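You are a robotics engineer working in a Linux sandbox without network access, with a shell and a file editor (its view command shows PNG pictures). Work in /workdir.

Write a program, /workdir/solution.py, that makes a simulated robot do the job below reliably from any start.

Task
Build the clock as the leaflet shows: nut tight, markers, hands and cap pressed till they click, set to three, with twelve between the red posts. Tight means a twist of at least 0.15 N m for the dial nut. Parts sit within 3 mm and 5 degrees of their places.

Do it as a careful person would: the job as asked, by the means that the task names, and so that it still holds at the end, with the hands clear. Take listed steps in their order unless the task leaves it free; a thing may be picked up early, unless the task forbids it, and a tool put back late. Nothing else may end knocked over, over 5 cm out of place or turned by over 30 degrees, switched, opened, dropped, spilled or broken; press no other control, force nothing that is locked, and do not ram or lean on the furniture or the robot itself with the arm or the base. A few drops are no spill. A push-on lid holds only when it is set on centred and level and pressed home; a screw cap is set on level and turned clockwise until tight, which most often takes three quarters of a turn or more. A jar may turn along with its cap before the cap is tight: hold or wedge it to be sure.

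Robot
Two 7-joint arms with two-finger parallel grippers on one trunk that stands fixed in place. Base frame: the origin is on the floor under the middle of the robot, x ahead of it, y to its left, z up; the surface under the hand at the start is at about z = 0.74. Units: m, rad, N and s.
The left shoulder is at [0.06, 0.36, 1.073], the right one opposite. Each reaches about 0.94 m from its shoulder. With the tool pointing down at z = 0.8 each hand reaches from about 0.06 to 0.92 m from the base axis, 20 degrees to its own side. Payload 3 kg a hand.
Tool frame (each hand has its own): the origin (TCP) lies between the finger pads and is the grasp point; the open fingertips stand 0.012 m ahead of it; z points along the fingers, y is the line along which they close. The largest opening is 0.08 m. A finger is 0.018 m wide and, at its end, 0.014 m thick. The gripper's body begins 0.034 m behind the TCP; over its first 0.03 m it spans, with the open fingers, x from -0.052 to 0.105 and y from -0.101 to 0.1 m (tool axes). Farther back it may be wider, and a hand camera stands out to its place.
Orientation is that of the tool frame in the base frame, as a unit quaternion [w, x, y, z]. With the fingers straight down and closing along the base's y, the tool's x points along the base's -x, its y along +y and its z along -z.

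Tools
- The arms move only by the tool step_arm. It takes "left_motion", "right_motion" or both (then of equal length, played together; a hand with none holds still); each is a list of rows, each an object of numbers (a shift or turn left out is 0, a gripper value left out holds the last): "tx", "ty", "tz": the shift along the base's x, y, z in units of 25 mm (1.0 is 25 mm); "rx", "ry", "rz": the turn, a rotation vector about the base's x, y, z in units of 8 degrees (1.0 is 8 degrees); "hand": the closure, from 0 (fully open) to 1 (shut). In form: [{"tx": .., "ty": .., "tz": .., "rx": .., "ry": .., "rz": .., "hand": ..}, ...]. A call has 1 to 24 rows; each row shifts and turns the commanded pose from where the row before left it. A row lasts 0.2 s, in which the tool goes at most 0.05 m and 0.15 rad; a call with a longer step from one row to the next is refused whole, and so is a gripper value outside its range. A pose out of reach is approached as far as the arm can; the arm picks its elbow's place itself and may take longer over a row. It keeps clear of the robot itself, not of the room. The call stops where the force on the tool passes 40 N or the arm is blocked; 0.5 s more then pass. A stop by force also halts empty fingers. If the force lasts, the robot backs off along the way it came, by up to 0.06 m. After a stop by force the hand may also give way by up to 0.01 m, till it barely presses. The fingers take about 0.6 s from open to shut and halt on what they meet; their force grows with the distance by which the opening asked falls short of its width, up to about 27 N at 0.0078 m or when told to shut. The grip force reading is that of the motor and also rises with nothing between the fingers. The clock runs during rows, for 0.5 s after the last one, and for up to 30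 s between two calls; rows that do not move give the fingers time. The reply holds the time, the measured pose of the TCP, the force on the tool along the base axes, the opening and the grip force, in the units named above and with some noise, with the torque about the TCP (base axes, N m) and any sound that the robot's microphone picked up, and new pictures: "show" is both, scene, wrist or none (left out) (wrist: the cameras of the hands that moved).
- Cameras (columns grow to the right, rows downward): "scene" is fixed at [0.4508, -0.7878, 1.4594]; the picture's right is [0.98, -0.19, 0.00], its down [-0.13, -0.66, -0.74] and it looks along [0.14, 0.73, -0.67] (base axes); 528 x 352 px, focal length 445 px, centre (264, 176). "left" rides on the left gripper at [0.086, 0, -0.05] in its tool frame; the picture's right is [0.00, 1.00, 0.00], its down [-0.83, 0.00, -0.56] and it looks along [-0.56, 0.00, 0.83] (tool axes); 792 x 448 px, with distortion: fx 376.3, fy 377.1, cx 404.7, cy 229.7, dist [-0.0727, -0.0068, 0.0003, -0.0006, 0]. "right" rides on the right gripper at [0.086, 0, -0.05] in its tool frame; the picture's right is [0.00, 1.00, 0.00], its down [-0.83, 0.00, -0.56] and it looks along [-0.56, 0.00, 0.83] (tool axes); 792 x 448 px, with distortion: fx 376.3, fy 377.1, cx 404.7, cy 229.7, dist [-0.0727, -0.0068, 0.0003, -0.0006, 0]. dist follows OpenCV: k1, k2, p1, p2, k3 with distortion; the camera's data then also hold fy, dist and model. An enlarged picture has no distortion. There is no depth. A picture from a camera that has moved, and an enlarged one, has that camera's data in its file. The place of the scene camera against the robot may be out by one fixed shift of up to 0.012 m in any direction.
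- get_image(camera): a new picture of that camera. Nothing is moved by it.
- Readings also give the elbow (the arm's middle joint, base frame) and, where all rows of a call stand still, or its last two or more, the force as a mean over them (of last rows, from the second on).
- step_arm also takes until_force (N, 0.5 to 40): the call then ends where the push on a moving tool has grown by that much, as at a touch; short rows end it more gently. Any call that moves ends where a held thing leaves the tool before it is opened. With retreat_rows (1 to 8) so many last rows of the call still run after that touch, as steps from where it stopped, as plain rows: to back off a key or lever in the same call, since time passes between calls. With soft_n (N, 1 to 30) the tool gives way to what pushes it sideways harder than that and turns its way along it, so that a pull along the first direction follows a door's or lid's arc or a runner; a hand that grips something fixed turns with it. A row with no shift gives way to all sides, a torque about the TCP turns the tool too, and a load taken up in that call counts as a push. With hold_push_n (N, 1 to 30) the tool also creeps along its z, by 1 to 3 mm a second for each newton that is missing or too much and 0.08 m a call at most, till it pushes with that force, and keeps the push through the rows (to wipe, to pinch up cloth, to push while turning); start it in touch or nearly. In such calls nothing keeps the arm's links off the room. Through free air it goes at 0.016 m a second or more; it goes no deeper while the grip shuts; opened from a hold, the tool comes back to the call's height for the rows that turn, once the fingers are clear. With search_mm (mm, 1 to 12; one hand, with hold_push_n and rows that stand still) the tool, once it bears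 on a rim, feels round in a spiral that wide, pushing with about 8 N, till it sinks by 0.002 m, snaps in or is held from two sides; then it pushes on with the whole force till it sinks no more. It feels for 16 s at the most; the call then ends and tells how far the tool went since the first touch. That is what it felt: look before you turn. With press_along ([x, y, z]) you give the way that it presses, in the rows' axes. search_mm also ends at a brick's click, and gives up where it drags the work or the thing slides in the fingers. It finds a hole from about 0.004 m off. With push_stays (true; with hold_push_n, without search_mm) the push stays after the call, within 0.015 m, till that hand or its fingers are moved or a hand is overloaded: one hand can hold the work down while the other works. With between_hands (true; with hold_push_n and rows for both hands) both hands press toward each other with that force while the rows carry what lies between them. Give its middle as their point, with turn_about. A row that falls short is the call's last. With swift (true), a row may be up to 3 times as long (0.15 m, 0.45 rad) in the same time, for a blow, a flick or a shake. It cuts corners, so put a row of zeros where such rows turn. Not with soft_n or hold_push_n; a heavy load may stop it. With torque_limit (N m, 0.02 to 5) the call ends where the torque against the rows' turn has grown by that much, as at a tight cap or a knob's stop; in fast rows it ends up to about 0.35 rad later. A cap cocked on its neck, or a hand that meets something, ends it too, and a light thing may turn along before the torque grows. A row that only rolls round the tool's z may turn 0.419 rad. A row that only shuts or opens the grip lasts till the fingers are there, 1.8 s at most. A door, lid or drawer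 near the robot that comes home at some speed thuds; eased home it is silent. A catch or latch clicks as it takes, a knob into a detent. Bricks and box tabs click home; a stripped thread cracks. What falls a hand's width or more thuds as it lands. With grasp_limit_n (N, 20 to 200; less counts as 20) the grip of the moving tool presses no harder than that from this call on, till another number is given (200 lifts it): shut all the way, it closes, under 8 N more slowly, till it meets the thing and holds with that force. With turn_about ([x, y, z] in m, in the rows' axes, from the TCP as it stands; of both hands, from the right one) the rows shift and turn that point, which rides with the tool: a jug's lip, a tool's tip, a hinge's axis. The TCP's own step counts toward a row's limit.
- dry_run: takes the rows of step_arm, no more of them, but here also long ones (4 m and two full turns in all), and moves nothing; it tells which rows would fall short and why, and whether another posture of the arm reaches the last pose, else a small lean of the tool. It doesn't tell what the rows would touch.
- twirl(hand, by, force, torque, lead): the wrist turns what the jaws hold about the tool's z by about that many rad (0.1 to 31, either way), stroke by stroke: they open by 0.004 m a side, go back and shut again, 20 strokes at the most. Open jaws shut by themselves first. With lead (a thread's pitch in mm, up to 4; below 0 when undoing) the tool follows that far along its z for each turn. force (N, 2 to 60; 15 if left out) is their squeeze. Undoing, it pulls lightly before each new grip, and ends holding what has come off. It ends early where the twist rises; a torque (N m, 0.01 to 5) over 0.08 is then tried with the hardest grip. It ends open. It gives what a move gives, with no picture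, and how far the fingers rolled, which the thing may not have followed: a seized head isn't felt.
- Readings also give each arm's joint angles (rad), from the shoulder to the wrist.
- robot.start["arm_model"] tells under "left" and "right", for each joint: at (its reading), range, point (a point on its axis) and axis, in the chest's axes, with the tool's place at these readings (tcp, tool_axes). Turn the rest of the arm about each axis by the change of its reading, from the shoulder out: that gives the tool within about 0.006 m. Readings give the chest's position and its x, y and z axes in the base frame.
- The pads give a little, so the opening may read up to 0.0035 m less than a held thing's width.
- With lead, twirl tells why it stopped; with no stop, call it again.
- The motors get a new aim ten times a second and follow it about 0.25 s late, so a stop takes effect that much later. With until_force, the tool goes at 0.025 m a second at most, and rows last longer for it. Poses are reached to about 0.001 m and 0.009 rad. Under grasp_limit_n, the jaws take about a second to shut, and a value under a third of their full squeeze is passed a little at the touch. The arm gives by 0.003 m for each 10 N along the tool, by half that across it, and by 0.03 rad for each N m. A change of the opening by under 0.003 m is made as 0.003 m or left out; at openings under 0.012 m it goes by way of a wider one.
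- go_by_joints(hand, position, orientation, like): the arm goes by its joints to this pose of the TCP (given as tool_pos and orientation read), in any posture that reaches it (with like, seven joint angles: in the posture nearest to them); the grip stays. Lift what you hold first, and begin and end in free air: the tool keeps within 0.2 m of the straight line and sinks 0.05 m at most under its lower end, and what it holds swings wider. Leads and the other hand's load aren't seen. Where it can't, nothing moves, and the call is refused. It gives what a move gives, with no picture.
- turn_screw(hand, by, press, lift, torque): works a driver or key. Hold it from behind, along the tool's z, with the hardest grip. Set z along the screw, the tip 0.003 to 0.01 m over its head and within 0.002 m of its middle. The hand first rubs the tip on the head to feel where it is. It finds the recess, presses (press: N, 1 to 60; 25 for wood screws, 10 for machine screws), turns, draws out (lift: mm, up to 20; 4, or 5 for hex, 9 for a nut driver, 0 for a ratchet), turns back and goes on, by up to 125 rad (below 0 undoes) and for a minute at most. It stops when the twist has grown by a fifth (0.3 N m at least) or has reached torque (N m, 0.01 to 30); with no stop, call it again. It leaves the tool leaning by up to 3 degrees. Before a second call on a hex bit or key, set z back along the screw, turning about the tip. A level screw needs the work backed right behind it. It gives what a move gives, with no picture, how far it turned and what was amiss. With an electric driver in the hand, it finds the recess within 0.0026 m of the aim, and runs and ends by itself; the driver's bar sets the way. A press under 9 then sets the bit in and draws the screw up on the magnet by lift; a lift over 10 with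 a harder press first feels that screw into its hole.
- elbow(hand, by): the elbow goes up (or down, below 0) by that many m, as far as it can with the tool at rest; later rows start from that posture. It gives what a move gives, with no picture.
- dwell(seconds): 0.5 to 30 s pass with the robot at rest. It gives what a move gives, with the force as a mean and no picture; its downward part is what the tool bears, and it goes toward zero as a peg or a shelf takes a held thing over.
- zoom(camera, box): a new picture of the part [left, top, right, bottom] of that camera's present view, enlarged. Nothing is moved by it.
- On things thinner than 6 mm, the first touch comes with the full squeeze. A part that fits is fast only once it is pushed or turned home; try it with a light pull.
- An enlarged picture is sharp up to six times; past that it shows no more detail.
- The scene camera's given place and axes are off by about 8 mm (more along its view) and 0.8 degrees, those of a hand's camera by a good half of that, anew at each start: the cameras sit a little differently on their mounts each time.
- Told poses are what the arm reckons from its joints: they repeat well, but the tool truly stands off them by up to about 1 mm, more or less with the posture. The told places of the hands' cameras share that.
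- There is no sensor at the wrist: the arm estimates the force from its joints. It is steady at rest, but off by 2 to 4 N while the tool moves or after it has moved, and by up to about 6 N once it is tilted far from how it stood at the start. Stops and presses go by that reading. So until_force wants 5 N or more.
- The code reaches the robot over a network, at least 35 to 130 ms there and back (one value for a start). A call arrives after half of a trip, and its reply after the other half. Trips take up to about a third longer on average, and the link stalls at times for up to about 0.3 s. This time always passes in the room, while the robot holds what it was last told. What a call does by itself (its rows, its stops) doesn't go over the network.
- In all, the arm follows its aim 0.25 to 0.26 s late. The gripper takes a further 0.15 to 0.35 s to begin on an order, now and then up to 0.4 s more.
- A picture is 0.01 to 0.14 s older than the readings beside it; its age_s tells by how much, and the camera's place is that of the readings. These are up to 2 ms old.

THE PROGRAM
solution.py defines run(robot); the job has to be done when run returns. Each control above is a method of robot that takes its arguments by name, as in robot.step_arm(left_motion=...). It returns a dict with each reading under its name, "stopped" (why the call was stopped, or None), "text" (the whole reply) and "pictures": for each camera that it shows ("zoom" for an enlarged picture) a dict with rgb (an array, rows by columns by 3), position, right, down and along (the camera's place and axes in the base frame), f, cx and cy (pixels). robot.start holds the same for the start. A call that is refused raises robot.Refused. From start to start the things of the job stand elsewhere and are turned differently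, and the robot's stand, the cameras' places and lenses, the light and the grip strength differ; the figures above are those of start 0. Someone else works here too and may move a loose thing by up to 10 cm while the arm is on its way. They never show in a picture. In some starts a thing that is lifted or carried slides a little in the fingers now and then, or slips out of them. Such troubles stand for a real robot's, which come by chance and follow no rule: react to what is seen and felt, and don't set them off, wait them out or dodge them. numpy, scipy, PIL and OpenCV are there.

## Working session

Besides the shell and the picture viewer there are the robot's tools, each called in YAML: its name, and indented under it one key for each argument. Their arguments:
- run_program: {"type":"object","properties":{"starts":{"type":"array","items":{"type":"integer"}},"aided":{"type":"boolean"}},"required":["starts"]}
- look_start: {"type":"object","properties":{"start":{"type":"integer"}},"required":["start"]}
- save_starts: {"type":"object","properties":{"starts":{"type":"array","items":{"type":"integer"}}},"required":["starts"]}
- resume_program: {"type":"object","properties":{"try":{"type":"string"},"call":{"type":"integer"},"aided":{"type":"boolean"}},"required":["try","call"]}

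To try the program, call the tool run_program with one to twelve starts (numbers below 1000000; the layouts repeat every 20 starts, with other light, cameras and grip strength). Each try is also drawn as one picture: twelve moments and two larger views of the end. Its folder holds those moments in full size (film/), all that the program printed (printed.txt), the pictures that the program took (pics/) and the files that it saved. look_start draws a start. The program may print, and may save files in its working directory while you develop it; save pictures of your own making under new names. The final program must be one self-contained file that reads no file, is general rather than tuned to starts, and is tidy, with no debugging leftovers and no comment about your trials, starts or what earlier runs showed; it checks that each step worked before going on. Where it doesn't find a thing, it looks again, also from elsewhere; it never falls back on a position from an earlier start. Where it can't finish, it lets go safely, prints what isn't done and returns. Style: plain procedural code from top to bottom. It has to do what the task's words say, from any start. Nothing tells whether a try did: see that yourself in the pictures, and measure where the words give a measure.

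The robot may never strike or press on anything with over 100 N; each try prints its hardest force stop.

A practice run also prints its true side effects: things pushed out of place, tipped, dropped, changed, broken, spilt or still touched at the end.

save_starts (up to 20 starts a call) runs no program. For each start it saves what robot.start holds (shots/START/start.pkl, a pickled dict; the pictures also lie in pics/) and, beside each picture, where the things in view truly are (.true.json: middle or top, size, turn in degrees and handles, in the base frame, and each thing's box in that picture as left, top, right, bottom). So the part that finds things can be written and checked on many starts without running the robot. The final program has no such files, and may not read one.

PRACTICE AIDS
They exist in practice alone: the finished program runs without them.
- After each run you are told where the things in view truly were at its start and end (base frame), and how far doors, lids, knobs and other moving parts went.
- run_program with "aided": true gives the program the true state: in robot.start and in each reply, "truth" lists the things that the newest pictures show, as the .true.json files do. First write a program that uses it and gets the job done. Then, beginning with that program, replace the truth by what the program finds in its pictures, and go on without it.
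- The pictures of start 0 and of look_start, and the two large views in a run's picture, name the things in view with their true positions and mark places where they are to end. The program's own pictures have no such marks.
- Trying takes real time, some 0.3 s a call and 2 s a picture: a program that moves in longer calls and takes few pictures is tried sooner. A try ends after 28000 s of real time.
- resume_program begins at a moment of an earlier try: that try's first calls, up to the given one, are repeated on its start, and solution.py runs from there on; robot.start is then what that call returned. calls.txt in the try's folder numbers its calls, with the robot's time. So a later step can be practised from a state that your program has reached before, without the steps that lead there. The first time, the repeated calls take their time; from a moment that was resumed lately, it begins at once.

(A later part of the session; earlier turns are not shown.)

```bash
cd /workdir; cat dev/p4_handle.py dev/p5_movement.py
```

```text
# ---------------------------------------------------------------- getting about and looking around

CARRY = 140 * MM  # the height above the table at which the tool travels
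PARKING = {"left": (0.5, 0.35, 1.2), "right": (0.36, -0.44, 1.05)}
LOOKOUTS = {"left": ((0.53, 0.17, 1.02, 22), (0.42, 0.17, 1.02, 22), (0.6, 0.2, 1.02, 15), (0.48, -0.04, 1.04, 22)),
            "right": ((0.51, -0.3, 1.08, 22), (0.42, -0.33, 1.02, 22), (0.6, -0.35, 1.02, 15), (0.48, -0.1, 1.04, 22))}
CALIBRATION_VIEWS = ((-70, 12, 0.22), (0, -8, 0.27), (0, 18, 0.2), (80, 25, 0.2), (160, 12, 0.22))  # yaw, pitch, range


def other(hand):
    return HANDS[hand == "left"]


def rise(hand):
    """Straight up to the travelling height."""
    for _ in range(2):
        short = W.table + CARRY - W.aim[hand][2]
        if short > 3 * MM:
            lift(hand, short, 0.2)


def swing(hand, goal):
    """Turns the tool on the spot by the last joint alone, and sets the elbow upright over the arm."""
    joints, angle = reading(hand, "joint angles"), azimuth(hand, goal)
    like = [-SIDE[hand] * angle, joints[1], 0.0, joints[3], 0.0, joints[5], SIDE[hand] * (goal[3] - angle)]
    x, y, z, w = Rotation.from_matrix(tool_frame(goal)[:3, :3]).as_quat().tolist()
    try:
        reply = note(W.robot.go_by_joints(hand=hand, position=goal[:3].tolist(), orientation=[w, x, y, z],
                                          like=[float(joint) for joint in like]))
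    except W.robot.Refused:
        print("   swing refused", hand, goal, joints)
        move(hand, goal)
        return
    W.aim[hand] = goal.copy()
    if reply["stopped"]:
        W.aim[hand] = pose_now(hand)
        raise Trouble(f"a turn was stopped: {reply['stopped']}")


def cross(hand, goal):
    """A move high above the table. Big turns by rows would swing the elbow out, so they are left to the wrist."""
    unturned = goal.copy()
    unturned[3] = W.aim[hand][3] + azimuth(hand, goal) - azimuth(hand, W.aim[hand])
    small = abs(goal[3] - unturned[3]) < 50 * DEG
    if small or np.abs(unturned - W.aim[hand]).max() > 2 * MM:
        move(hand, goal if small else unturned)
    if abs(reading(hand, "joint angles")[2]) > 0.3:
        high = raised(goal, max(0.0, W.table + 0.22 - goal[2]))
        move(hand, raised(W.aim[hand], high[2] - goal[2]))
        swing(hand, high)
        move(hand, goal)
    elif not small:
        swing(hand, goal)


def park(hand):
    goal = pose_at(PARKING[hand])
    if np.abs(W.aim[hand] - goal).max() > 0.02:
        rise(hand)
        cross(hand, goal)


def travel(hand, goal):
    """Up, across and down to a tool pose, with the other hand out of the way."""
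    park(other(hand))
    if apart(goal, W.aim[hand]) > 15 * MM or np.abs(goal[3:] - W.aim[hand][3:]).max() > 10 * DEG:
        rise(hand)
        cross(hand, raised(goal, max(0.0, W.table + CARRY - goal[2])))
        if goal[2] > W.table + CARRY - MM:
            return
    move(hand, goal)


def lookout(hand, index):
    *position, pitch = LOOKOUTS[hand][index]
    return pose_at(position, 0.0, pitch * DEG)


def look_around(hand):
    """Yields wide pictures of the table: the latest ones first, then new ones from place after place."""
    yield from sorted(W.views[::-1], key=lambda view: view.hand != hand)[:4]
    for looker in (hand, other(hand)):
        for index in range(len(LOOKOUTS[looker])):
            travel(looker, lookout(looker, index))
            W.views.append(wide_view(looker))
            yield W.views[-1]


def calibration_marks(view):
    """The panel's holes for the right camera, the markers in their rack for the left one."""
    if view.hand == "right":
        panel = find_panel(view, W.table + PANEL_ON_BLOCK)
        if panel is None:
            return [], []
        panel[:3, 3] = on_level(view, project(view, panel[:3, 3]), W.table + PANEL_ON_BLOCK)
        outlines = [partial(hole_outline, hole_kind(hour)) for hour in range(12)]
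        return outlines, place(panel, hole_places())
    markers = [(name, pose) for name in ("small marker", "large marker") for pose in find_parts(view, name)]
    middle = np.median([pose[:3, 3] for _, pose in markers] or [np.zeros(3)], 0)
    markers = [(name, pose) for name, pose in markers if apart(pose[:3, 3], middle) < 0.13]
    if len(markers) < 6:
        return [], []
    pixels = project(view, [pose[:3, 3] for _, pose in markers])
    return ([partial(round_outline, PARTS[name]) for name, _ in markers],
            on_level(view, pixels, W.table + PARTS["small marker"].top))


def calibrate(hand):
    """Finds how a camera really sits on its hand, by looking at the same marks from all round."""
    for index in (0, 1, 0, 2, 3):
        W.mount[hand] = W.told_mount[hand]
        travel(hand, lookout(hand, index))
        overview = wide_view(hand)
        outlines, marks = calibration_marks(overview)
        if not outlines:
            continue
        views = []
        for yaw, pitch, distance in CALIBRATION_VIEWS:
            yaw = yaw if hand == "right" else -yaw - 20
            travel(hand, viewpoint(hand, np.mean(marks, 0), distance, yaw * DEG, pitch * DEG))
            views.append(close_view(hand, marks, 25 * MM))
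        marks, spread = solve_mount(views, outlines, marks, size_known=hand == "right")
        if spread < 0.5 * MM:
            W.mount_doubt[hand] = 1.5 * MM
            overview.camera = overview.tool @ W.mount[hand]
            W.views.append(overview)
            if hand == "right":
                W.table = marks[0, 2] - PANEL_ON_BLOCK
            return
    raise Trouble(f"the {hand} camera could not be calibrated")


# ---------------------------------------------------------------- gripping and feeling

def touch_down(hand, z, force=6.0, step=1.0 * MM):
    """Lowers the tool slowly to the height z. Returns whether it touched something on the way."""
    goal = raised(W.aim[hand], z - W.aim[hand][2])
    return play(lines({hand: goal}, step / 0.2), until_force=force) is not None


def grip(hand, width):
    """Shuts the jaws. Returns whether they stand as on a thing of this width."""
    set_jaws(hand, 0)
    return width - 4.5 * MM < opening(hand) < width + 1.5 * MM


def hold(hand, name, pose):
    """Notes that the jaws have gripped a thing that stands at this pose."""
    W.held = SimpleNamespace(hand=hand, name=name, pose=inverse(tool_now(hand)) @ pose, opening=opening(hand),
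                             give=1.3 * MM if name == "rubber washer" else 2.5 * MM, spoiled=False)


def let_go(room=10 * MM):
    hand, W.held = W.held.hand, None
    set_jaws(hand, opening(hand) + room)
    lift(hand, 30 * MM)


def push(hand, force, seconds=1.6, **options):
    """Presses along the tool with this force."""
    note(W.robot.step_arm(**{hand + "_motion": [row()] * round(seconds / 0.2)}, hold_push_n=force, **options))
    W.aim[hand] = pose_now(hand)


def clearance(pose, floor):
    """How far the hand's body and camera stay from the clock and from a level floor at this tool pose."""
    points = place(tool_frame(pose), HAND_POINTS)
    local = place(inverse(W.cradle), points)
    level = np.abs(local[:, :2]).max(1)
    return min(points[:, 2].min() - floor, *(np.maximum(level - half, local[:, 2] - top).min() for half, top in CLOCK_STEPS))


def yaw_choices(hand, position, yaws):
    """The given yaws and their full turns that the wrist can take at this place, nearest to neutral first."""
    choices = [wrap(yaw) + turns * 2 * np.pi for yaw in yaws for turns in (-1, 0, 1)]
    return sorted((yaw for yaw in choices if spare_roll(hand, pose_at(position, yaw)) > 8 * DEG), key=abs)


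# ---------------------------------------------------------------- the movement

def cradle_guesses(hand):
    if W.cradle is not None:
        yield W.cradle
    for view in look_around(hand):
        rough = find_cradle(view)
        if rough is not None:
            yield rough


def measure_cradle(hand):
    """Takes a close look at the cradle, and looks around for it if it is not where it was. What it bears moves with it."""
    for rough in cradle_guesses(hand):
        travel(hand, viewpoint(hand, rough[:3, 3] + 30 * MM * UP, 0.27, 0.0, 15 * DEG))
        view = close_view(hand, place(rough, [(x, y, SEAT) for x in (-0.1, 0.1) for y in (-0.1, 0.1)]), 20 * MM)
        start = upright(np.r_[rough[:2, 3], W.table], bearing(rough[:, 0]))
        pose = search([view], cradle_outline, turned(start, np.arange(-4, 5) * DEG), 8 * MM, MM)[0]
        pose, seen = fit([view], cradle_outline, pose, doubts(2 * MM, 0.3 * MM, 2 * DEG), 1.5 * MM)
        print("   cradle", pose[:3, 3] * 1000, round(bearing(pose[:, 0]) / DEG, 1), round(seen, 2))
        if seen > 0.5:
            W.cradle = pose
            W.movement = pose @ frame(POCKET_FLOOR * UP)
            W.panel = pose @ frame((SEAT + PANEL_THICKNESS) * UP)
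            return
    raise Trouble("the cradle was not found")


def measure_movement(hand, rough):
    """The movement's pose from two sides, or None."""
    views = []
    for yaw in (-45, 45):
        travel(hand, viewpoint(hand, rough[:3, 3] + 20 * MM * UP, 0.2, yaw * DEG, 5 * DEG))
        views.append(close_view(hand, rough[:3, 3] + 20 * MM * UP, 60 * MM))
    pose, seen = fit_movement(views, rough)
    print("   movement", pose[:3, 3] * 1000, turn_vector(pose[:3, :3]) / DEG, round(seen, 2))
    return pose if seen > 0.65 else None


def take_movement(hand, pose):
    """Grips the movement by its bush; the jaws close along its lean, which sets it upright."""
    lean, yaw = lean_of(pose), bearing(pose[:, 0])
    yaws = bearing(pose[:, 2]) + np.array([-90, 90]) * DEG if lean > 4 * DEG else np.arange(0, 360, 15) * DEG
    change = bearing(W.cradle[:, 0]) - yaw
    options = [(max(abs(first), abs(second)), first) for first in yaw_choices(hand, pose[:3, 3], yaws)
               for second in yaw_choices(hand, W.cradle[:3, 3], [first + change])]
    if not options:
        raise Trouble("the wrist cannot turn the movement to the notch")
    tips = CASE_HEIGHT + 6 * MM + 18 * MM * np.tan(lean)
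    goal = pose_at(place(pose, [0, 0, tips + 4 * MM]) + (FINGERTIP - 4 * MM) * UP, min(options)[1])
    set_jaws(hand, 26 * MM)
    travel(hand, raised(goal, 45 * MM))
    view = close_view(hand, pose[:3, 3] + 20 * MM * UP, 50 * MM)
    seen = fit([view], movement_outline, pose, doubts(2 * MM), 2 * MM)[1]
    if seen < 0.55 or touch_down(hand, goal[2], step=3 * MM) or not grip(hand, 2 * SHAFT[0][0]):
        raise Trouble("the movement could not be gripped")
    hold(hand, "movement", upright(goal[:3] - (tips + FINGERTIP) * UP, yaw))
    move(hand, raised(goal, 30 * MM), 0.05)
    rise(hand)


def measure_held_movement():
    """Measures again how the movement sits in the jaws."""
    hand, held = W.held.hand, W.held.pose
    view = close_view(hand, place(tool_now(hand) @ held, [0, 0, 20 * MM]), 50 * MM)
    poses = turned(view.tool @ held, np.arange(-12, 13, 3) * DEG)
    pose = search([view], movement_outline, poses, 8 * MM, MM, view.tool[:3, [0, 2]].T)[0]
    pose, seen = fit([view], movement_outline, pose, doubts(2 * MM, 3 * MM, 5 * DEG, 4 * DEG), 2 * MM)
    change = inverse(view.tool @ held) @ pose
    print("   held movement", change[:3, 3] * 1000, turn_vector(change[:3, :3]) / DEG, round(seen, 2))
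    if seen > 0.5:
        W.held.pose = inverse(view.tool) @ pose


def tool_for(goal):
    """The tool pose that brings the held thing to this pose."""
    hand = W.held.hand
    pose = tool_pose(goal @ inverse(W.held.pose), 0.0)
    choices = yaw_choices(hand, pose[:3], [pose[3]])
    pose[3] = min(choices, key=lambda yaw: abs(yaw - W.aim[hand][3])) if choices else pose[3]
    return pose


def locate_movement(hand):
    for view in look_around(hand):
        for rough in find_movements(view):
            pose = measure_movement(hand, rough)
            if pose is not None:
                return pose
    raise Trouble("the movement was not found")


def in_pocket(pose):
    off = inverse(W.movement) @ pose
    return np.linalg.norm(off[:3, 3]) < 2.5 * MM and np.linalg.norm(turn_vector(off[:3, :3])) < 4 * DEG


def lower_movement():
    """Lays the held movement into the cradle's pocket, with its hanger in the notch on the red side."""
    hand = W.held.hand
    measure_held_movement()
    travel(hand, raised(tool_for(W.movement), 40 * MM))
    view = close_view(hand, place(W.cradle, [(x, y, SEAT) for x in (-0.1, 0.1) for y in (-0.1, 0.1)]), 20 * MM)
    corners = [(x, y, z) for x in (-32 * MM, 50 * MM) for y in (-32 * MM, 32 * MM) for z in (0, CASE_HEIGHT)]
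    hide(view, place(view.tool @ W.held.pose, corners))
    pose = search([view], cradle_outline, [W.cradle], 4 * MM, MM)[0]
    pose, seen = fit([view], cradle_outline, pose, doubts(MM, yaw=DEG), 1.5 * MM)
    print("   cradle again", (pose - W.cradle)[:3, 3] * 1000, round(seen, 2))
    if seen < 0.55 or apart(pose[:3, 3], W.cradle[:3, 3]) > 2 * MM:
        raise Trouble("the cradle is not where it was")
    measure_held_movement()
    goal = tool_for(W.movement)
    move(hand, raised(goal, 9 * MM), 0.1)
    touch_down(hand, goal[2] - 4 * MM)
    print("   movement down", (pose_now(hand) - goal)[:3] * 1000)
    let_go()


def seat_movement():
    hand = "right"
    if W.cradle is None:
        measure_cradle(hand)
    pose = locate_movement(hand) if W.held is None else None
    for _ in range(3):
        if W.held is None:
            if in_pocket(pose):
                W.lost = None
                return
            take_movement(hand, pose)
        lower_movement()
        pose = measure_movement(hand, W.movement)
        if pose is None:
            raise Trouble("the movement is not in the cradle")
    raise Trouble("the movement does not sit in its pocket")
```

```bash
cd /workdir; cat dev/p6_parts.py; cat dev/hook.py dev/build.sh dev/s.sh dev/st.sh
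```

```text
# ---------------------------------------------------------------- finding and picking up the round parts

def part_size(part):
    return part.blade[-1][0] if len(part.blade) else part.radius


def part_doubts(part, level, height):
    return doubts(level, height, 3 * DEG if len(part.blade) else 0.0)


def part_corners(part, pose, margin=0.0):
    """Points round a part's body and round the end of its pin."""
    rings = [ring(part.radius + margin, z, 12) for z in (margin, -part.height - margin)]
    return place(pose, np.vstack(rings + [ring(part.pin_radius, -part.height - part.pin, 12)])[:, :3])


def hide_part(view, part, pose, margin=MM):
    hide(view, part_corners(part, pose, margin))
    if len(part.blade):
        hide(view, place(pose, [(x, side * (y + margin), -part.height) for x, y in [(0, 4 * MM), *part.blade] for side in (-1, 1)]))


def over_clock(point, half=PANEL_HALF):
    return np.abs(place(inverse(W.panel), point)[:2]).max() < half


def look_poses(hand, spot, distance, pitch):
    """Tool poses from which a hand can look at a spot, within its reach and away from the trunk and the room's sides."""
    poses = [viewpoint(hand, spot, distance, yaw * DEG, pitch) for yaw in (0, -30, 30, -60, 60, -90, 90)]
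    return [pose for pose in poses if spare_reach(hand, pose) > 5 * MM and spare_roll(hand, pose) > 8 * DEG
            and pose[0] > 0.33 and place(tool_frame(pose), HAND_POINTS)[:, 1].max() < 0.5]


def examine(hand, name, spot):
    """Looks from two sides for a part that lies in any way near a spot. Returns its pose, or None."""
    part, views = PARTS[name], []
    inward = np.clip(bearing(W.cradle[:3, 3] - spot), -45 * DEG, 45 * DEG)
    pairs = [(abs(a[3] + b[3] - 2 * inward) + abs(b[3] - a[3] - 90 * DEG) + 9 * (looker != hand), looker, a, b)
             for looker in HANDS for a, b in permutations(look_poses(looker, spot, 0.2, 15 * DEG), 2) if b[3] - a[3] > 50 * DEG]
    if not pairs:
        return None
    _, hand, *poses = min(pairs, key=lambda pair: pair[0])
    for pose in poses:
        travel(hand, pose)
        views.append(close_view(hand, spot, part_size(part) + 18 * MM))
    pose, score = fit_stray(views, part, spot)
    tint = any(tint_fits(view, name, pose) for view in views)
    print("   stray", name, spot * 1000, middle_of(part, pose) * 1000, round(lean_of(pose) / DEG), round(bearing(-pose[:, 2]) / DEG), round(score, 2), tint)
    return pose if score > 0.63 and tint else None


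def strays(name, view, near, within):
    """Yields the poses of parts that have fallen or been moved to within some distance of a point, likeliest first."""
    part, spots = PARTS[name], []
    on_panel = W.panel[2, 3] + part.height / 2
    for spot in find_patches(view, name, W.table + BOARD + part.height)[:40]:
        higher = on_level(view, project(view, spot), on_panel)
        spots.append(higher if W.panel_seated and over_clock(higher) else spot)
    for lifted in (0, part.pin) if W.panel_seated else ():
        poses = find_parts(view, name, on_panel + part.height / 2 + lifted)
        spots += [middle_of(part, pose) for pose in poses if over_clock(pose[:3, 3])]
    done = [(hole_point(hour), 11 * MM) for hour in W.filled]
    done += [(W.panel[:3, 3], 25 * MM)] * (name in ("large marker", "small marker", "minute hand"))
    found = [spot_stray(view, part, spot) for spot in spots if apart(spot, near) < within and is_in_front(spot)]
    for spot, score in sorted(found, key=lambda item: apart(item[0], near) / within / 4 - item[1])[:6 + len(done)]:
        if score > 0.55 and all(apart(spot, point) > reach for point, reach in done + W.dismissed):
            W.dismissed.append((spot, 10 * MM))
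            pose = examine(view.hand, name, spot)
            if pose is not None and all(apart(pose[:3, 3], point) > 4 * MM for point, _ in done):
                yield pose


def is_in_front(point):
    """Whether a point lies well in front of the leaflet, which stands behind the cradle, or to its side."""
    return point[0] < W.cradle[0, 3] + 135 * MM or point[1] > W.cradle[1, 3] + 0.2


def sightings(name, hand):
    """Yields rough poses of loose parts of this kind: near where one was lost or put, then as laid out, then anywhere."""
    spot, W.lost, W.dismissed, views, tried = W.lost, None, [], [], []
    if spot is not None:
        if W.taken is not None and apart(spot, W.taken[:3, 3]) < 15 * MM:
            yield W.taken
        for pose in look_poses(hand, np.r_[spot[:2], W.table + 30 * MM], 0.27, 22 * DEG)[::3]:
            travel(hand, pose)
            yield from strays(name, wide_view(hand), spot, 0.2)
    for view in look_around(hand):
        views.append(view)
        for pose in find_parts(view, name)[:3] if any(view is known for known in W.views) else ():
            if (is_in_front(pose[:3, 3]) or likeness([view], partial(round_outline, PARTS[name]), pose) > 0.7) and sum(
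                    apart(pose[:3, 3], point) < 5 * MM for point in tried) < 2:
                tried.append(pose[:3, 3])
                yield pose
                W.views.clear()
                break
    for view in views[::-1]:
        yield from strays(name, view, W.cradle[:3, 3] if spot is None else spot, 0.6)


def measure_part(hand, name, rough, yaw):
    """Comes down over an upright part, looking at it from two heights. Returns its pose, or None if it is not there."""
    part, pose, views = PARTS[name], rough, []
    outline = partial(round_outline, part)
    for height, span in ((max(W.table + CARRY - rough[2, 3], 80 * MM), 12 * MM), (FINGERTIP + 22 * MM, 6 * MM)):
        travel(hand, pose_at(pose[:3, 3] + height * UP, yaw))
        views.append(close_view(hand, place(pose, [(0, 0, 0), (part_size(part), 0, 0)]), part.radius + span + 4 * MM))
        pose = search(views[-1:], partial(round_outline, without_blade(part)), [pose], span, 0.5 * MM)[0]
        if len(part.blade):
            pose = aim_blade(views[-1:], part, pose, 25)[0]
        doubt = part_doubts(part, MM, 0) + doubts(ray=along_ray(views[-1], pose[:3, 3], 3 * MM))
        pose = fit(views[-1:], outline, pose, doubt)[0]
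        score = likeness(views[-1:], outline, pose)
        print("   part", name, pose[:3, 3] * 1000, round(score, 2), tint_fits(views[-1], name, pose))
        if score < 0.5:
            return None
    z = fit(views, outline, pose, part_doubts(part, 2 * MM, 3 * MM), 2 * MM)[0][2, 3]
    z = (z + 2 * rough[2, 3]) / 3 if abs(z - rough[2, 3]) < 3 * MM else z
    pose[:3, 3] = on_level(views[-1], project(views[-1], pose[:3, 3]), z)
    return pose if any(tint_fits(view, name, pose) for view in views) else None


def is_upright(part, pose):
    return lean_of(pose) < 9 * DEG or (part.bore and not len(part.blade) and lean_of(pose) > 171 * DEG)


def grip_pose(part, pose, yaw, pitch=0.0):
    """The tool pose for gripping a part. A lying one is taken at the pads' edge, so that its foot stands out."""
    if is_upright(part, pose) and not pitch:
        return pose_at(middle_of(part, pose) + (part.height / 2 + FINGERTIP - part.grip) * UP, yaw)
    goal = pose_at(np.zeros(3), yaw, pitch)
    axes, middle = tool_frame(goal)[:3, :3], middle_of(part, pose)
    x = -7 * MM * np.sign(pitch) if pitch else -5.5 * MM * (pose[:3, 2] @ axes[:, 0])
    above = middle[2] - part_corners(part, pose)[:, 2].min() - min(MM, part.height / 8)
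    depth = (min(above, 8 * MM) - (9 * MM - abs(x)) * abs(np.sin(pitch))) / np.cos(pitch)
    goal[:3] = middle - axes @ [x, 0, FINGERTIP - depth]
    return goal


def finger_room(part, pose, yaw):
    """How far the open fingers stay from the clock's side or, on top of it, from what is mounted there."""
    middle = middle_of(part, pose)
    fingers = [middle + side * (part.radius + 12 * MM) * heading(yaw + np.pi / 2) for side in (-1, 1)]
    if not over_clock(middle):
        return min(np.abs(place(inverse(W.cradle), finger)[:2]).max() for finger in fingers) - POST[1] - 9 * MM
    things = [(hole_point(hour), PARTS[hole_kind(hour)].radius) for hour in W.filled] + [(W.panel[:3, 3], 11 * MM)]
    return min(apart(finger, point) - radius - 11 * MM for finger in fingers for point, radius in things)


def plan_grip(hand, name, pose, pointing=None):
    """The best yaw and pitch of the tool for gripping a part, or None if the hand cannot get at it."""
    part, position, options = PARTS[name], pose[:3, 3], []
    floor = part_corners(part, pose)[:, 2].min()
    blade, lying = bearing(pose[:, 0]), 9 * DEG < lean_of(pose) < 171 * DEG
    best_yaw = blade if len(part.blade) else bearing(-pose[:, 2]) if lying else 0.0
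    for yaw in yaw_choices(hand, position, best_yaw + np.arange(0, 360, 180 if len(part.blade) else 15) * DEG):
        cost = abs(yaw) + 20 * sum(np.cos(2 * (yaw - tried)) > 0.7 for point, tried in W.failed_grips if apart(point, position) < 8 * MM)
        if lying and not len(part.blade):
            cost += {0: 0, 180: 5, 90: 9, 270: 9}.get(round((yaw - best_yaw) / DEG) % 360, 12)
        if pointing is not None and not yaw_choices(hand, W.cradle[:3, 3], [yaw + pointing - blade]):
            cost += 30
        for pitch in np.array([0, 15, -15, 30, 40]) * DEG:
            goal = grip_pose(part, pose, yaw, pitch)
            short = max(0, 4 * MM - clearance(goal, floor)) + max(0, -finger_room(part, pose, yaw))
            if spare_reach(hand, goal) > 5 * MM:
                options.append((cost + 5 * short / MM + 13 * bool(pitch) + abs(pitch), yaw, pitch))
    return min(options)[1:] if options else None


def take_part(hand, name, pose, goal):
    """Comes down on a part with open jaws, grips it and lifts it."""
    part, width = PARTS[name], 0.0
    touched = touch_down(hand, goal[2], step=4 * MM)
    if touched and part.height > 5 * MM:
        lift(hand, 0.7 * MM)
    if pose_now(hand)[2] < goal[2] + max(part.grip / 2, 2.5 * MM):
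        set_jaws(hand, 2 * part.radius - 3 * MM if name == "rubber washer" else 0)
        width = opening(hand)
    if not min(2 * part.radius, part.height + part.pin + 20 * MM * bool(part.bore)) - 3.5 * MM < width < 2 * part.radius + 4 * MM:
        W.failed_grips.append((pose[:3, 3], goal[3]))
        W.lost = pose[:3, 3]
        raise Trouble(f"the {name} could not be gripped")
    hold(hand, name, pose)
    W.held.pose[1, 3] -= middle_of(part, W.held.pose)[1]
    W.held.gripped = W.held.pose.copy()
    print("   grip", W.held.pose[:3, 3] * 1000, round(goal[3] / DEG), touched)
    move(hand, raised(W.aim[hand], 10 * MM), 0.025)
    rise(hand)


def set_down():
    """Stands the held part on a free spot, as upright as the wrist can manage, to be taken anew. Washers and hands go back
    where they were laid out. The others go on the panel's near edge, where the hand has room to lean far over."""
    hand, name, held = W.held.hand, W.held.name, W.held.pose
    part, pitch = PARTS[name], np.arctan2(held[0, 2], -held[2, 2])
    if W.panel_seated and part.height > 5 * MM and not len(part.blade):
        panel = square(W.panel)
        spot = place(panel, [-81 * MM, SIDE[hand] * 52 * MM, 0])
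        pitch = 90 * DEG if abs(pitch) > 100 * DEG and abs(wrap(pitch - 140 * DEG)) < 90 * DEG else pitch * (pitch > -45 * DEG)
        yaw = bearing(panel[:, 0]) - SIDE[hand] * np.pi * (pitch > 20 * DEG)
    else:
        home = W.homes.get(name, upright(place(square(W.cradle), [-0.15, 0, part.height])))
        spot, pitch = place(home, -part.height * UP), np.clip(pitch, -20 * DEG, 40 * DEG)
        yaws = bearing(home[:, 0]) + np.array([0, np.pi]) if len(part.blade) else np.arange(0, 360, 30) * DEG
        yaw = max(yaw_choices(hand, spot, yaws), key=lambda yaw: min(clearance(pose_at(spot + 10 * MM * UP, yaw, pitch), 0), 4 * MM))
    goal = pose_at(np.zeros(3), yaw, pitch)
    pose = tool_frame(goal) @ held
    goal[:3] = spot - np.r_[middle_of(part, pose)[:2], part_corners(part, pose)[:, 2].min()]
    above = np.r_[goal[:2], W.table + CARRY]
    travel(hand, pose_at(above, yaw))
    move(hand, pose_at(above, yaw, pitch))
    move(hand, raised(goal, 12 * MM), 0.1)
    touch_down(hand, goal[2] - 5 * MM, step=1.5 * MM)
    print("   set down", round(pitch / DEG), (pose_now(hand) - goal)[:3] * 1000)
    let_go()
    rise(hand)
    move(hand, pose_at(W.aim[hand][:3], yaw))
    W.lost = spot


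def try_to_take(name, hand, pose, pointing):
    """Takes a sighted part. If it lies badly or out of this hand's reach, it is set down in a better way instead.
    Returns whether it was there."""
    part = PARTS[name]
    taker = hand if plan_grip(hand, name, pose, pointing) else other(hand)
    plan = plan_grip(taker, name, pose, pointing)
    if plan is None:
        return False
    yaw, pitch = plan
    set_jaws(taker, 2 * part.radius + 10 * MM)
    direct = is_upright(part, pose) and not pitch
    if direct:
        rough = upright(middle_of(part, pose) + part.height / 2 * UP, bearing(pose[:, 0]))
        pose = measure_part(taker, name, rough, yaw)
        if pose is None:
            return False
        yaw += wrap(bearing(pose[:, 0]) - bearing(rough[:, 0]))
        if not over_clock(pose[:3, 3], POST[1]):
            W.homes.setdefault(name, pose)
        move(taker, raised(grip_pose(part, pose, yaw), part.grip + 5 * MM), 0.1)
    else:
        print("   plan", taker, round(yaw / DEG), round(pitch / DEG))
        above = np.r_[grip_pose(part, pose, yaw, pitch)[:2], W.table + CARRY]
        travel(taker, pose_at(above, yaw))
        move(taker, pose_at(above, yaw, pitch))
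    W.taken = pose if direct else None
    for view in W.views:
        hide_part(view, part, pose, 4 * MM)
    take_part(taker, name, pose, grip_pose(part, pose, yaw, pitch))
    if abs(W.held.pose[1, 2]) > 0.2 and not len(part.blade):
        W.held.pose = inverse(tool_now(taker)) @ frame(middle_of(part, tool_now(taker) @ W.held.pose) + part.height / 2 * UP)
    if taker != hand or not direct:
        set_down()
    return True


def fetch(name, hand, pointing=None):
    """Gets a part of this kind upright into the hand, unless it is still there from an earlier attempt."""
    if W.held is not None and W.held.spoiled:
        set_down()
    for _ in range(5):
        if W.held is not None or not any(try_to_take(name, hand, pose, pointing) for pose in sightings(name, hand)):
            break
    if W.held is None:
        raise Trouble(f"the {name} was not found")


def fit_held(view, part, pose, across, along, tip=0.0):
    """Fits a part between the pads, given how far it may be off across and along the fingers and how far tipped."""
    if len(part.blade):
        aimed, score = aim_blade([view], part, pose, 45)
        pose = aimed if score > 0.3 else pose
    doubt = np.diag([across, 0.4 * MM, along, 0, tip, 3 * DEG * bool(len(part.blade))]) @ np.kron(np.eye(2), view.tool[:3, :3].T)
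    return fit([view], partial(round_outline, part), pose, doubt, 1.5 * MM, 0.35)


def fit_slid(view, part, expected, tips):
    """Fits a part that has slid along the fingers and may have tipped by one of these angles."""
    axes = view.tool[:3, :3]
    poses = [frame(slide * axes[:, 2]) @ tipped(expected, tip * axes[:, 1], -part.height / 2 * UP)
             for tip in tips for slide in np.arange(-3 * MM, 9 * MM, 0.4 * MM)]
    pose = search([view], partial(round_outline, without_blade(part)), poses, 0.4 * MM, 0.4 * MM, [axes[:, 1], np.zeros(3)])[0]
    return fit_held(view, part, pose, 0.5 * MM, 2 * MM, 5 * DEG * (len(tips) > 1))


def measure_held(view):
    """Measures again how the part sits in the jaws, and masks it in the picture."""
    name, expected = W.held.name, view.tool @ W.held.gripped
    part = PARTS[name]
    pose, seen = fit_held(view, part, expected, 2 * MM, 0.1 * MM)
    off = (pose - expected)[:3, 3] @ view.tool[:3, 0]
    pose[:3, 3] -= 0.4 * off * view.tool[:3, 0]
    print("   held", round(off * 1000, 2), (inverse(view.tool) @ pose)[:3, 3] * 1000, round(wrap(bearing(pose[:, 0]) - bearing(expected[:, 0])) / DEG, 1), round(seen, 2))
    seen *= abs(off) < 2 * MM
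    for tips, margin in (([0.0], 0.1), (np.arange(-24, 25, 4) * DEG, 0.2)):
        if seen < 0.6:
            slid, slid_seen = fit_slid(view, part, expected, tips)
            print("   SLID?", view.tool[:3, :3].T @ (middle_of(part, slid) - middle_of(part, expected)) * 1000, round(lean_of(slid) / DEG), round(slid_seen, 2))
            if slid_seen > max(seen + margin, 0.55):
                pose, seen, W.held.gripped = slid, slid_seen, inverse(view.tool) @ slid
    if seen < 0.35 or not tint_fits(view, name, pose):
        W.held.spoiled = True
        raise Trouble(f"the {name} is not to be made out in the fingers")
    W.held.pose = inverse(view.tool) @ pose
    hide_part(view, part, pose)


def tool_with(position, yaw):
    """The tool pose at this yaw that has the held part upright, with the middle of its foot at a position."""
    pose = pose_at(np.zeros(3), yaw)
    axis = (tool_frame(pose) @ W.held.pose)[:3, 2]
    pose[4:] = np.cross(axis, UP)[:2] / np.sinc(np.arccos(np.clip(axis[2], -1, 1)) / np.pi)
    pose[:3] = position - place(tool_frame(pose) @ W.held.pose, [0, 0, -PARTS[W.held.name].height])
    return pose


def held_point():
    return place(tool_now(W.held.hand), W.held.pose[:3, 3])


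# ================= DEV HOOK =================
import pickle as _pk, os as _os, time as _time, traceback as _tb, builtins as _bi, re as _re
_log = open('log.txt', 'w')
np.set_printoptions(suppress=True, precision=2, linewidth=200)
def print(*a):
    _bi.print(*a, file=_log, flush=True)
    if str(a[0]).startswith('TROUBLE'): _bi.print(str(a[0])[8:110])
class _Rob:
    def __init__(s, r): s.r = r; s.n = 0; s.ey = 0; s.h = 'left'; s.start = r.start; s.Refused = r.Refused
    def __getattr__(s, name):
        f = getattr(s.r, name)
        def g(**k):
            s.n += 1
            rep = f(**k)
            if name != 'zoom':
                h = k.get('hand') or ('left' if 'left_motion' in k else 'right' if 'right_motion' in k else getattr(s, 'h', 'left')); s.h = h
                opts = {a: b for a, b in k.items() if not a.endswith('_motion')}
                s.ey = max(s.ey, rep['left_elbow'][1]); opts = {a: b for a, b in opts.items() if a not in ('hand', 'position', 'orientation', 'like')}
                if name == 'go_by_joints': opts = np.array(rep[h + '_joint angles'])
                rows = k.get(h + '_motion', [])
                extra = _re.sub(r'stops so far: \d+, the hardest at \d+ N', '', ' '.join(l for l in rep['text'].split('\n') if not _re.match(r'(left_|right_|time|chest|\w+ joints allow)', l)))
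                hs = HANDS if 'left_motion' in k and 'right_motion' in k or name == 'dwell' and getattr(W, 'two', 0) else [h]
                if name != 'dwell' or VERBOSE: print(f"  #{s.n} t{rep['time']:.0f} {name} {len(rows)}{rows[0] if len(rows)==1 and 'hand' in rows[0] else ''} {opts if len(opts) else ''}", *[f"{h[0]} {np.array(rep[h+'_tool_pos'])*1000} F{np.round(rep[h+'_contact_force'],0)} w{rep[h+'_grip_width']*1000:.1f}" for h in hs], extra[:400])
            return rep
        return g
_fit, _cv, _wv, _pics = fit, close_view, wide_view, []
def _flush():
    while _pics:
        n, v = _pics.pop(0)
        im = np.clip(np.exp(v.shade) - 16, 0, 255).astype('u1')[..., ::-1].copy()
        im[v.clear == 0] = im[v.clear == 0] * 0.75 + 20
        for k, (o, p, seen) in enumerate(list(v.marks.values())[-14:]):
            for q in traced(v, o, p)[1]:
                if np.abs(q).max() < 5000: cv2.circle(im, (int(q[0] * 16), int(q[1] * 16)), 20, (255, 255, 0) if seen > .6 else (0, 0, 255), -1, cv2.LINE_AA, 4)
            if k < 4: cv2.putText(im, f'{seen:.2f}', (5, 60 + 25 * k), 0, .8, (0, 255, 255), 2)
        cv2.putText(im, f'#{n}', (5, 28), 0, 1, (0, 255, 0), 2)
        cv2.imwrite(f'v{n:04d}.jpg', im)
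        if KEEP:
            u = SimpleNamespace(**vars(v)); u.rgb = cv2.imencode('.png', np.clip(np.exp(v.shade) - 15.5, 0, 255).astype('u1'))[1]; u.clear = cv2.imencode('.png', v.clear)[1]
            u.fields = {}; u.marks = {k: m[1:] for k, m in v.marks.items()}; del u.shade; _pk.dump(u, open(f'v{n:04d}.pkl', 'wb'))
def fit(views, outline, pose, doubt, reach=MM, in_view=0.5):
    p, seen = _fit(views, outline, pose, doubt, reach, in_view)
    for v in views:
        if hasattr(v, 'marks'): v.marks[(getattr(getattr(outline, 'func', outline), '__name__', '').replace('case', 'movement'), *np.round(p[:2, 3] * 40))] = (outline, p, seen)
    return p, seen
def _keep(v):
    if len(_pics) > 6: keep = _pics[-5:]; del _pics[-5:]; _flush(); _pics.extend(keep)
    v.marks = {}; _pics.append((W.robot.n, v)); return v
def close_view(*a, **k): return _keep(_cv(*a, **k))
def wide_view(*a, **k): return _keep(_wv(*a, **k))
def _save(i):
    d = {k: v for k, v in vars(W).items() if k != 'robot'}
    d['views'] = [SimpleNamespace(**{**vars(v), 'fields': {}, 'marks': {}, 'shade': v.shade.astype('f2')}) for v in W.views[-6:]]
    _pk.dump((W.robot.n, d), open(f'ck{i}.pkl', 'wb'))
def run(robot):
    rob = _Rob(robot); first = 0; t0 = _time.time()
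    if RESUME:
        first = RESUME[1]; rob.n, d = _pk.load(open(f'/workdir/runs/{RESUME[0]}/ck{first}.pkl', 'rb')); vars(W).update(d); W.robot = rob
        for v in W.views: v.shade = v.shade.astype('f4')
    else:
        begin(rob)
    try:
        for i, (name, step) in list(enumerate(STEPS))[first:LAST]:
            if not W.settled: rest()
            _save(i); print(f'== step {i} {name} call {rob.n} real {_time.time()-t0:.0f} elbow y {rob.ey:.2f}'); rob.ey = 0
            if not persist(name, step): _bi.print('GAVE UP', name); break
        if LAST is None: stand_back()
        rest(); _save(i + 1); print(f'== step {i+1} end call {rob.n}')
    except Exception:
        print(_tb.format_exc()[-900:]); _bi.print('FAILED')
    _flush()
#!/bin/bash
# usage: build.sh [LAST] [RESUME_DIR STEP]
cd /workdir
R=None; [ -n "$2" ] && R="('$2',$3)"
{ cat $(ls dev/p[0-9]*.py | LC_ALL=C sort); [ -f dev/x.py ] && cat dev/x.py; echo; echo "LAST=${1:-None}; RESUME=$R; VERBOSE=${V:-0}; KEEP=${K:-1}"; cat dev/hook.py; } > solution.py
python3 -m pyflakes solution.py 2>/dev/null | grep -v "redefinition\|imported but" ; python3 -m py_compile solution.py
[ -n "$2" ] && grep "== step $3 " runs/$2/log.txt
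true
#!/bin/bash
# summary of a run's log, one line per step; s.sh RUN [first step [last step]]
grep -v "^  #" /workdir/runs/$1/log.txt | cut -c1-150 | sed 's/  */ /g; s/\[ /[/g; s/ \]/]/g' | awk -v a=${2:-0} -v b=${3:-99} '/^==/{on=($3>=a&&$3<=b); if(on)printf "\n%s:",$0;next}on{printf "%s;",$0}' | cut -c1-${C:-1000}; echo
st () { awk -v a="== step $2 " -v b="== step $(( $2 + 1 )) " 'index($0,a){on=1} index($0,b){on=0} on' /workdir/runs/$1/log.txt; }
```

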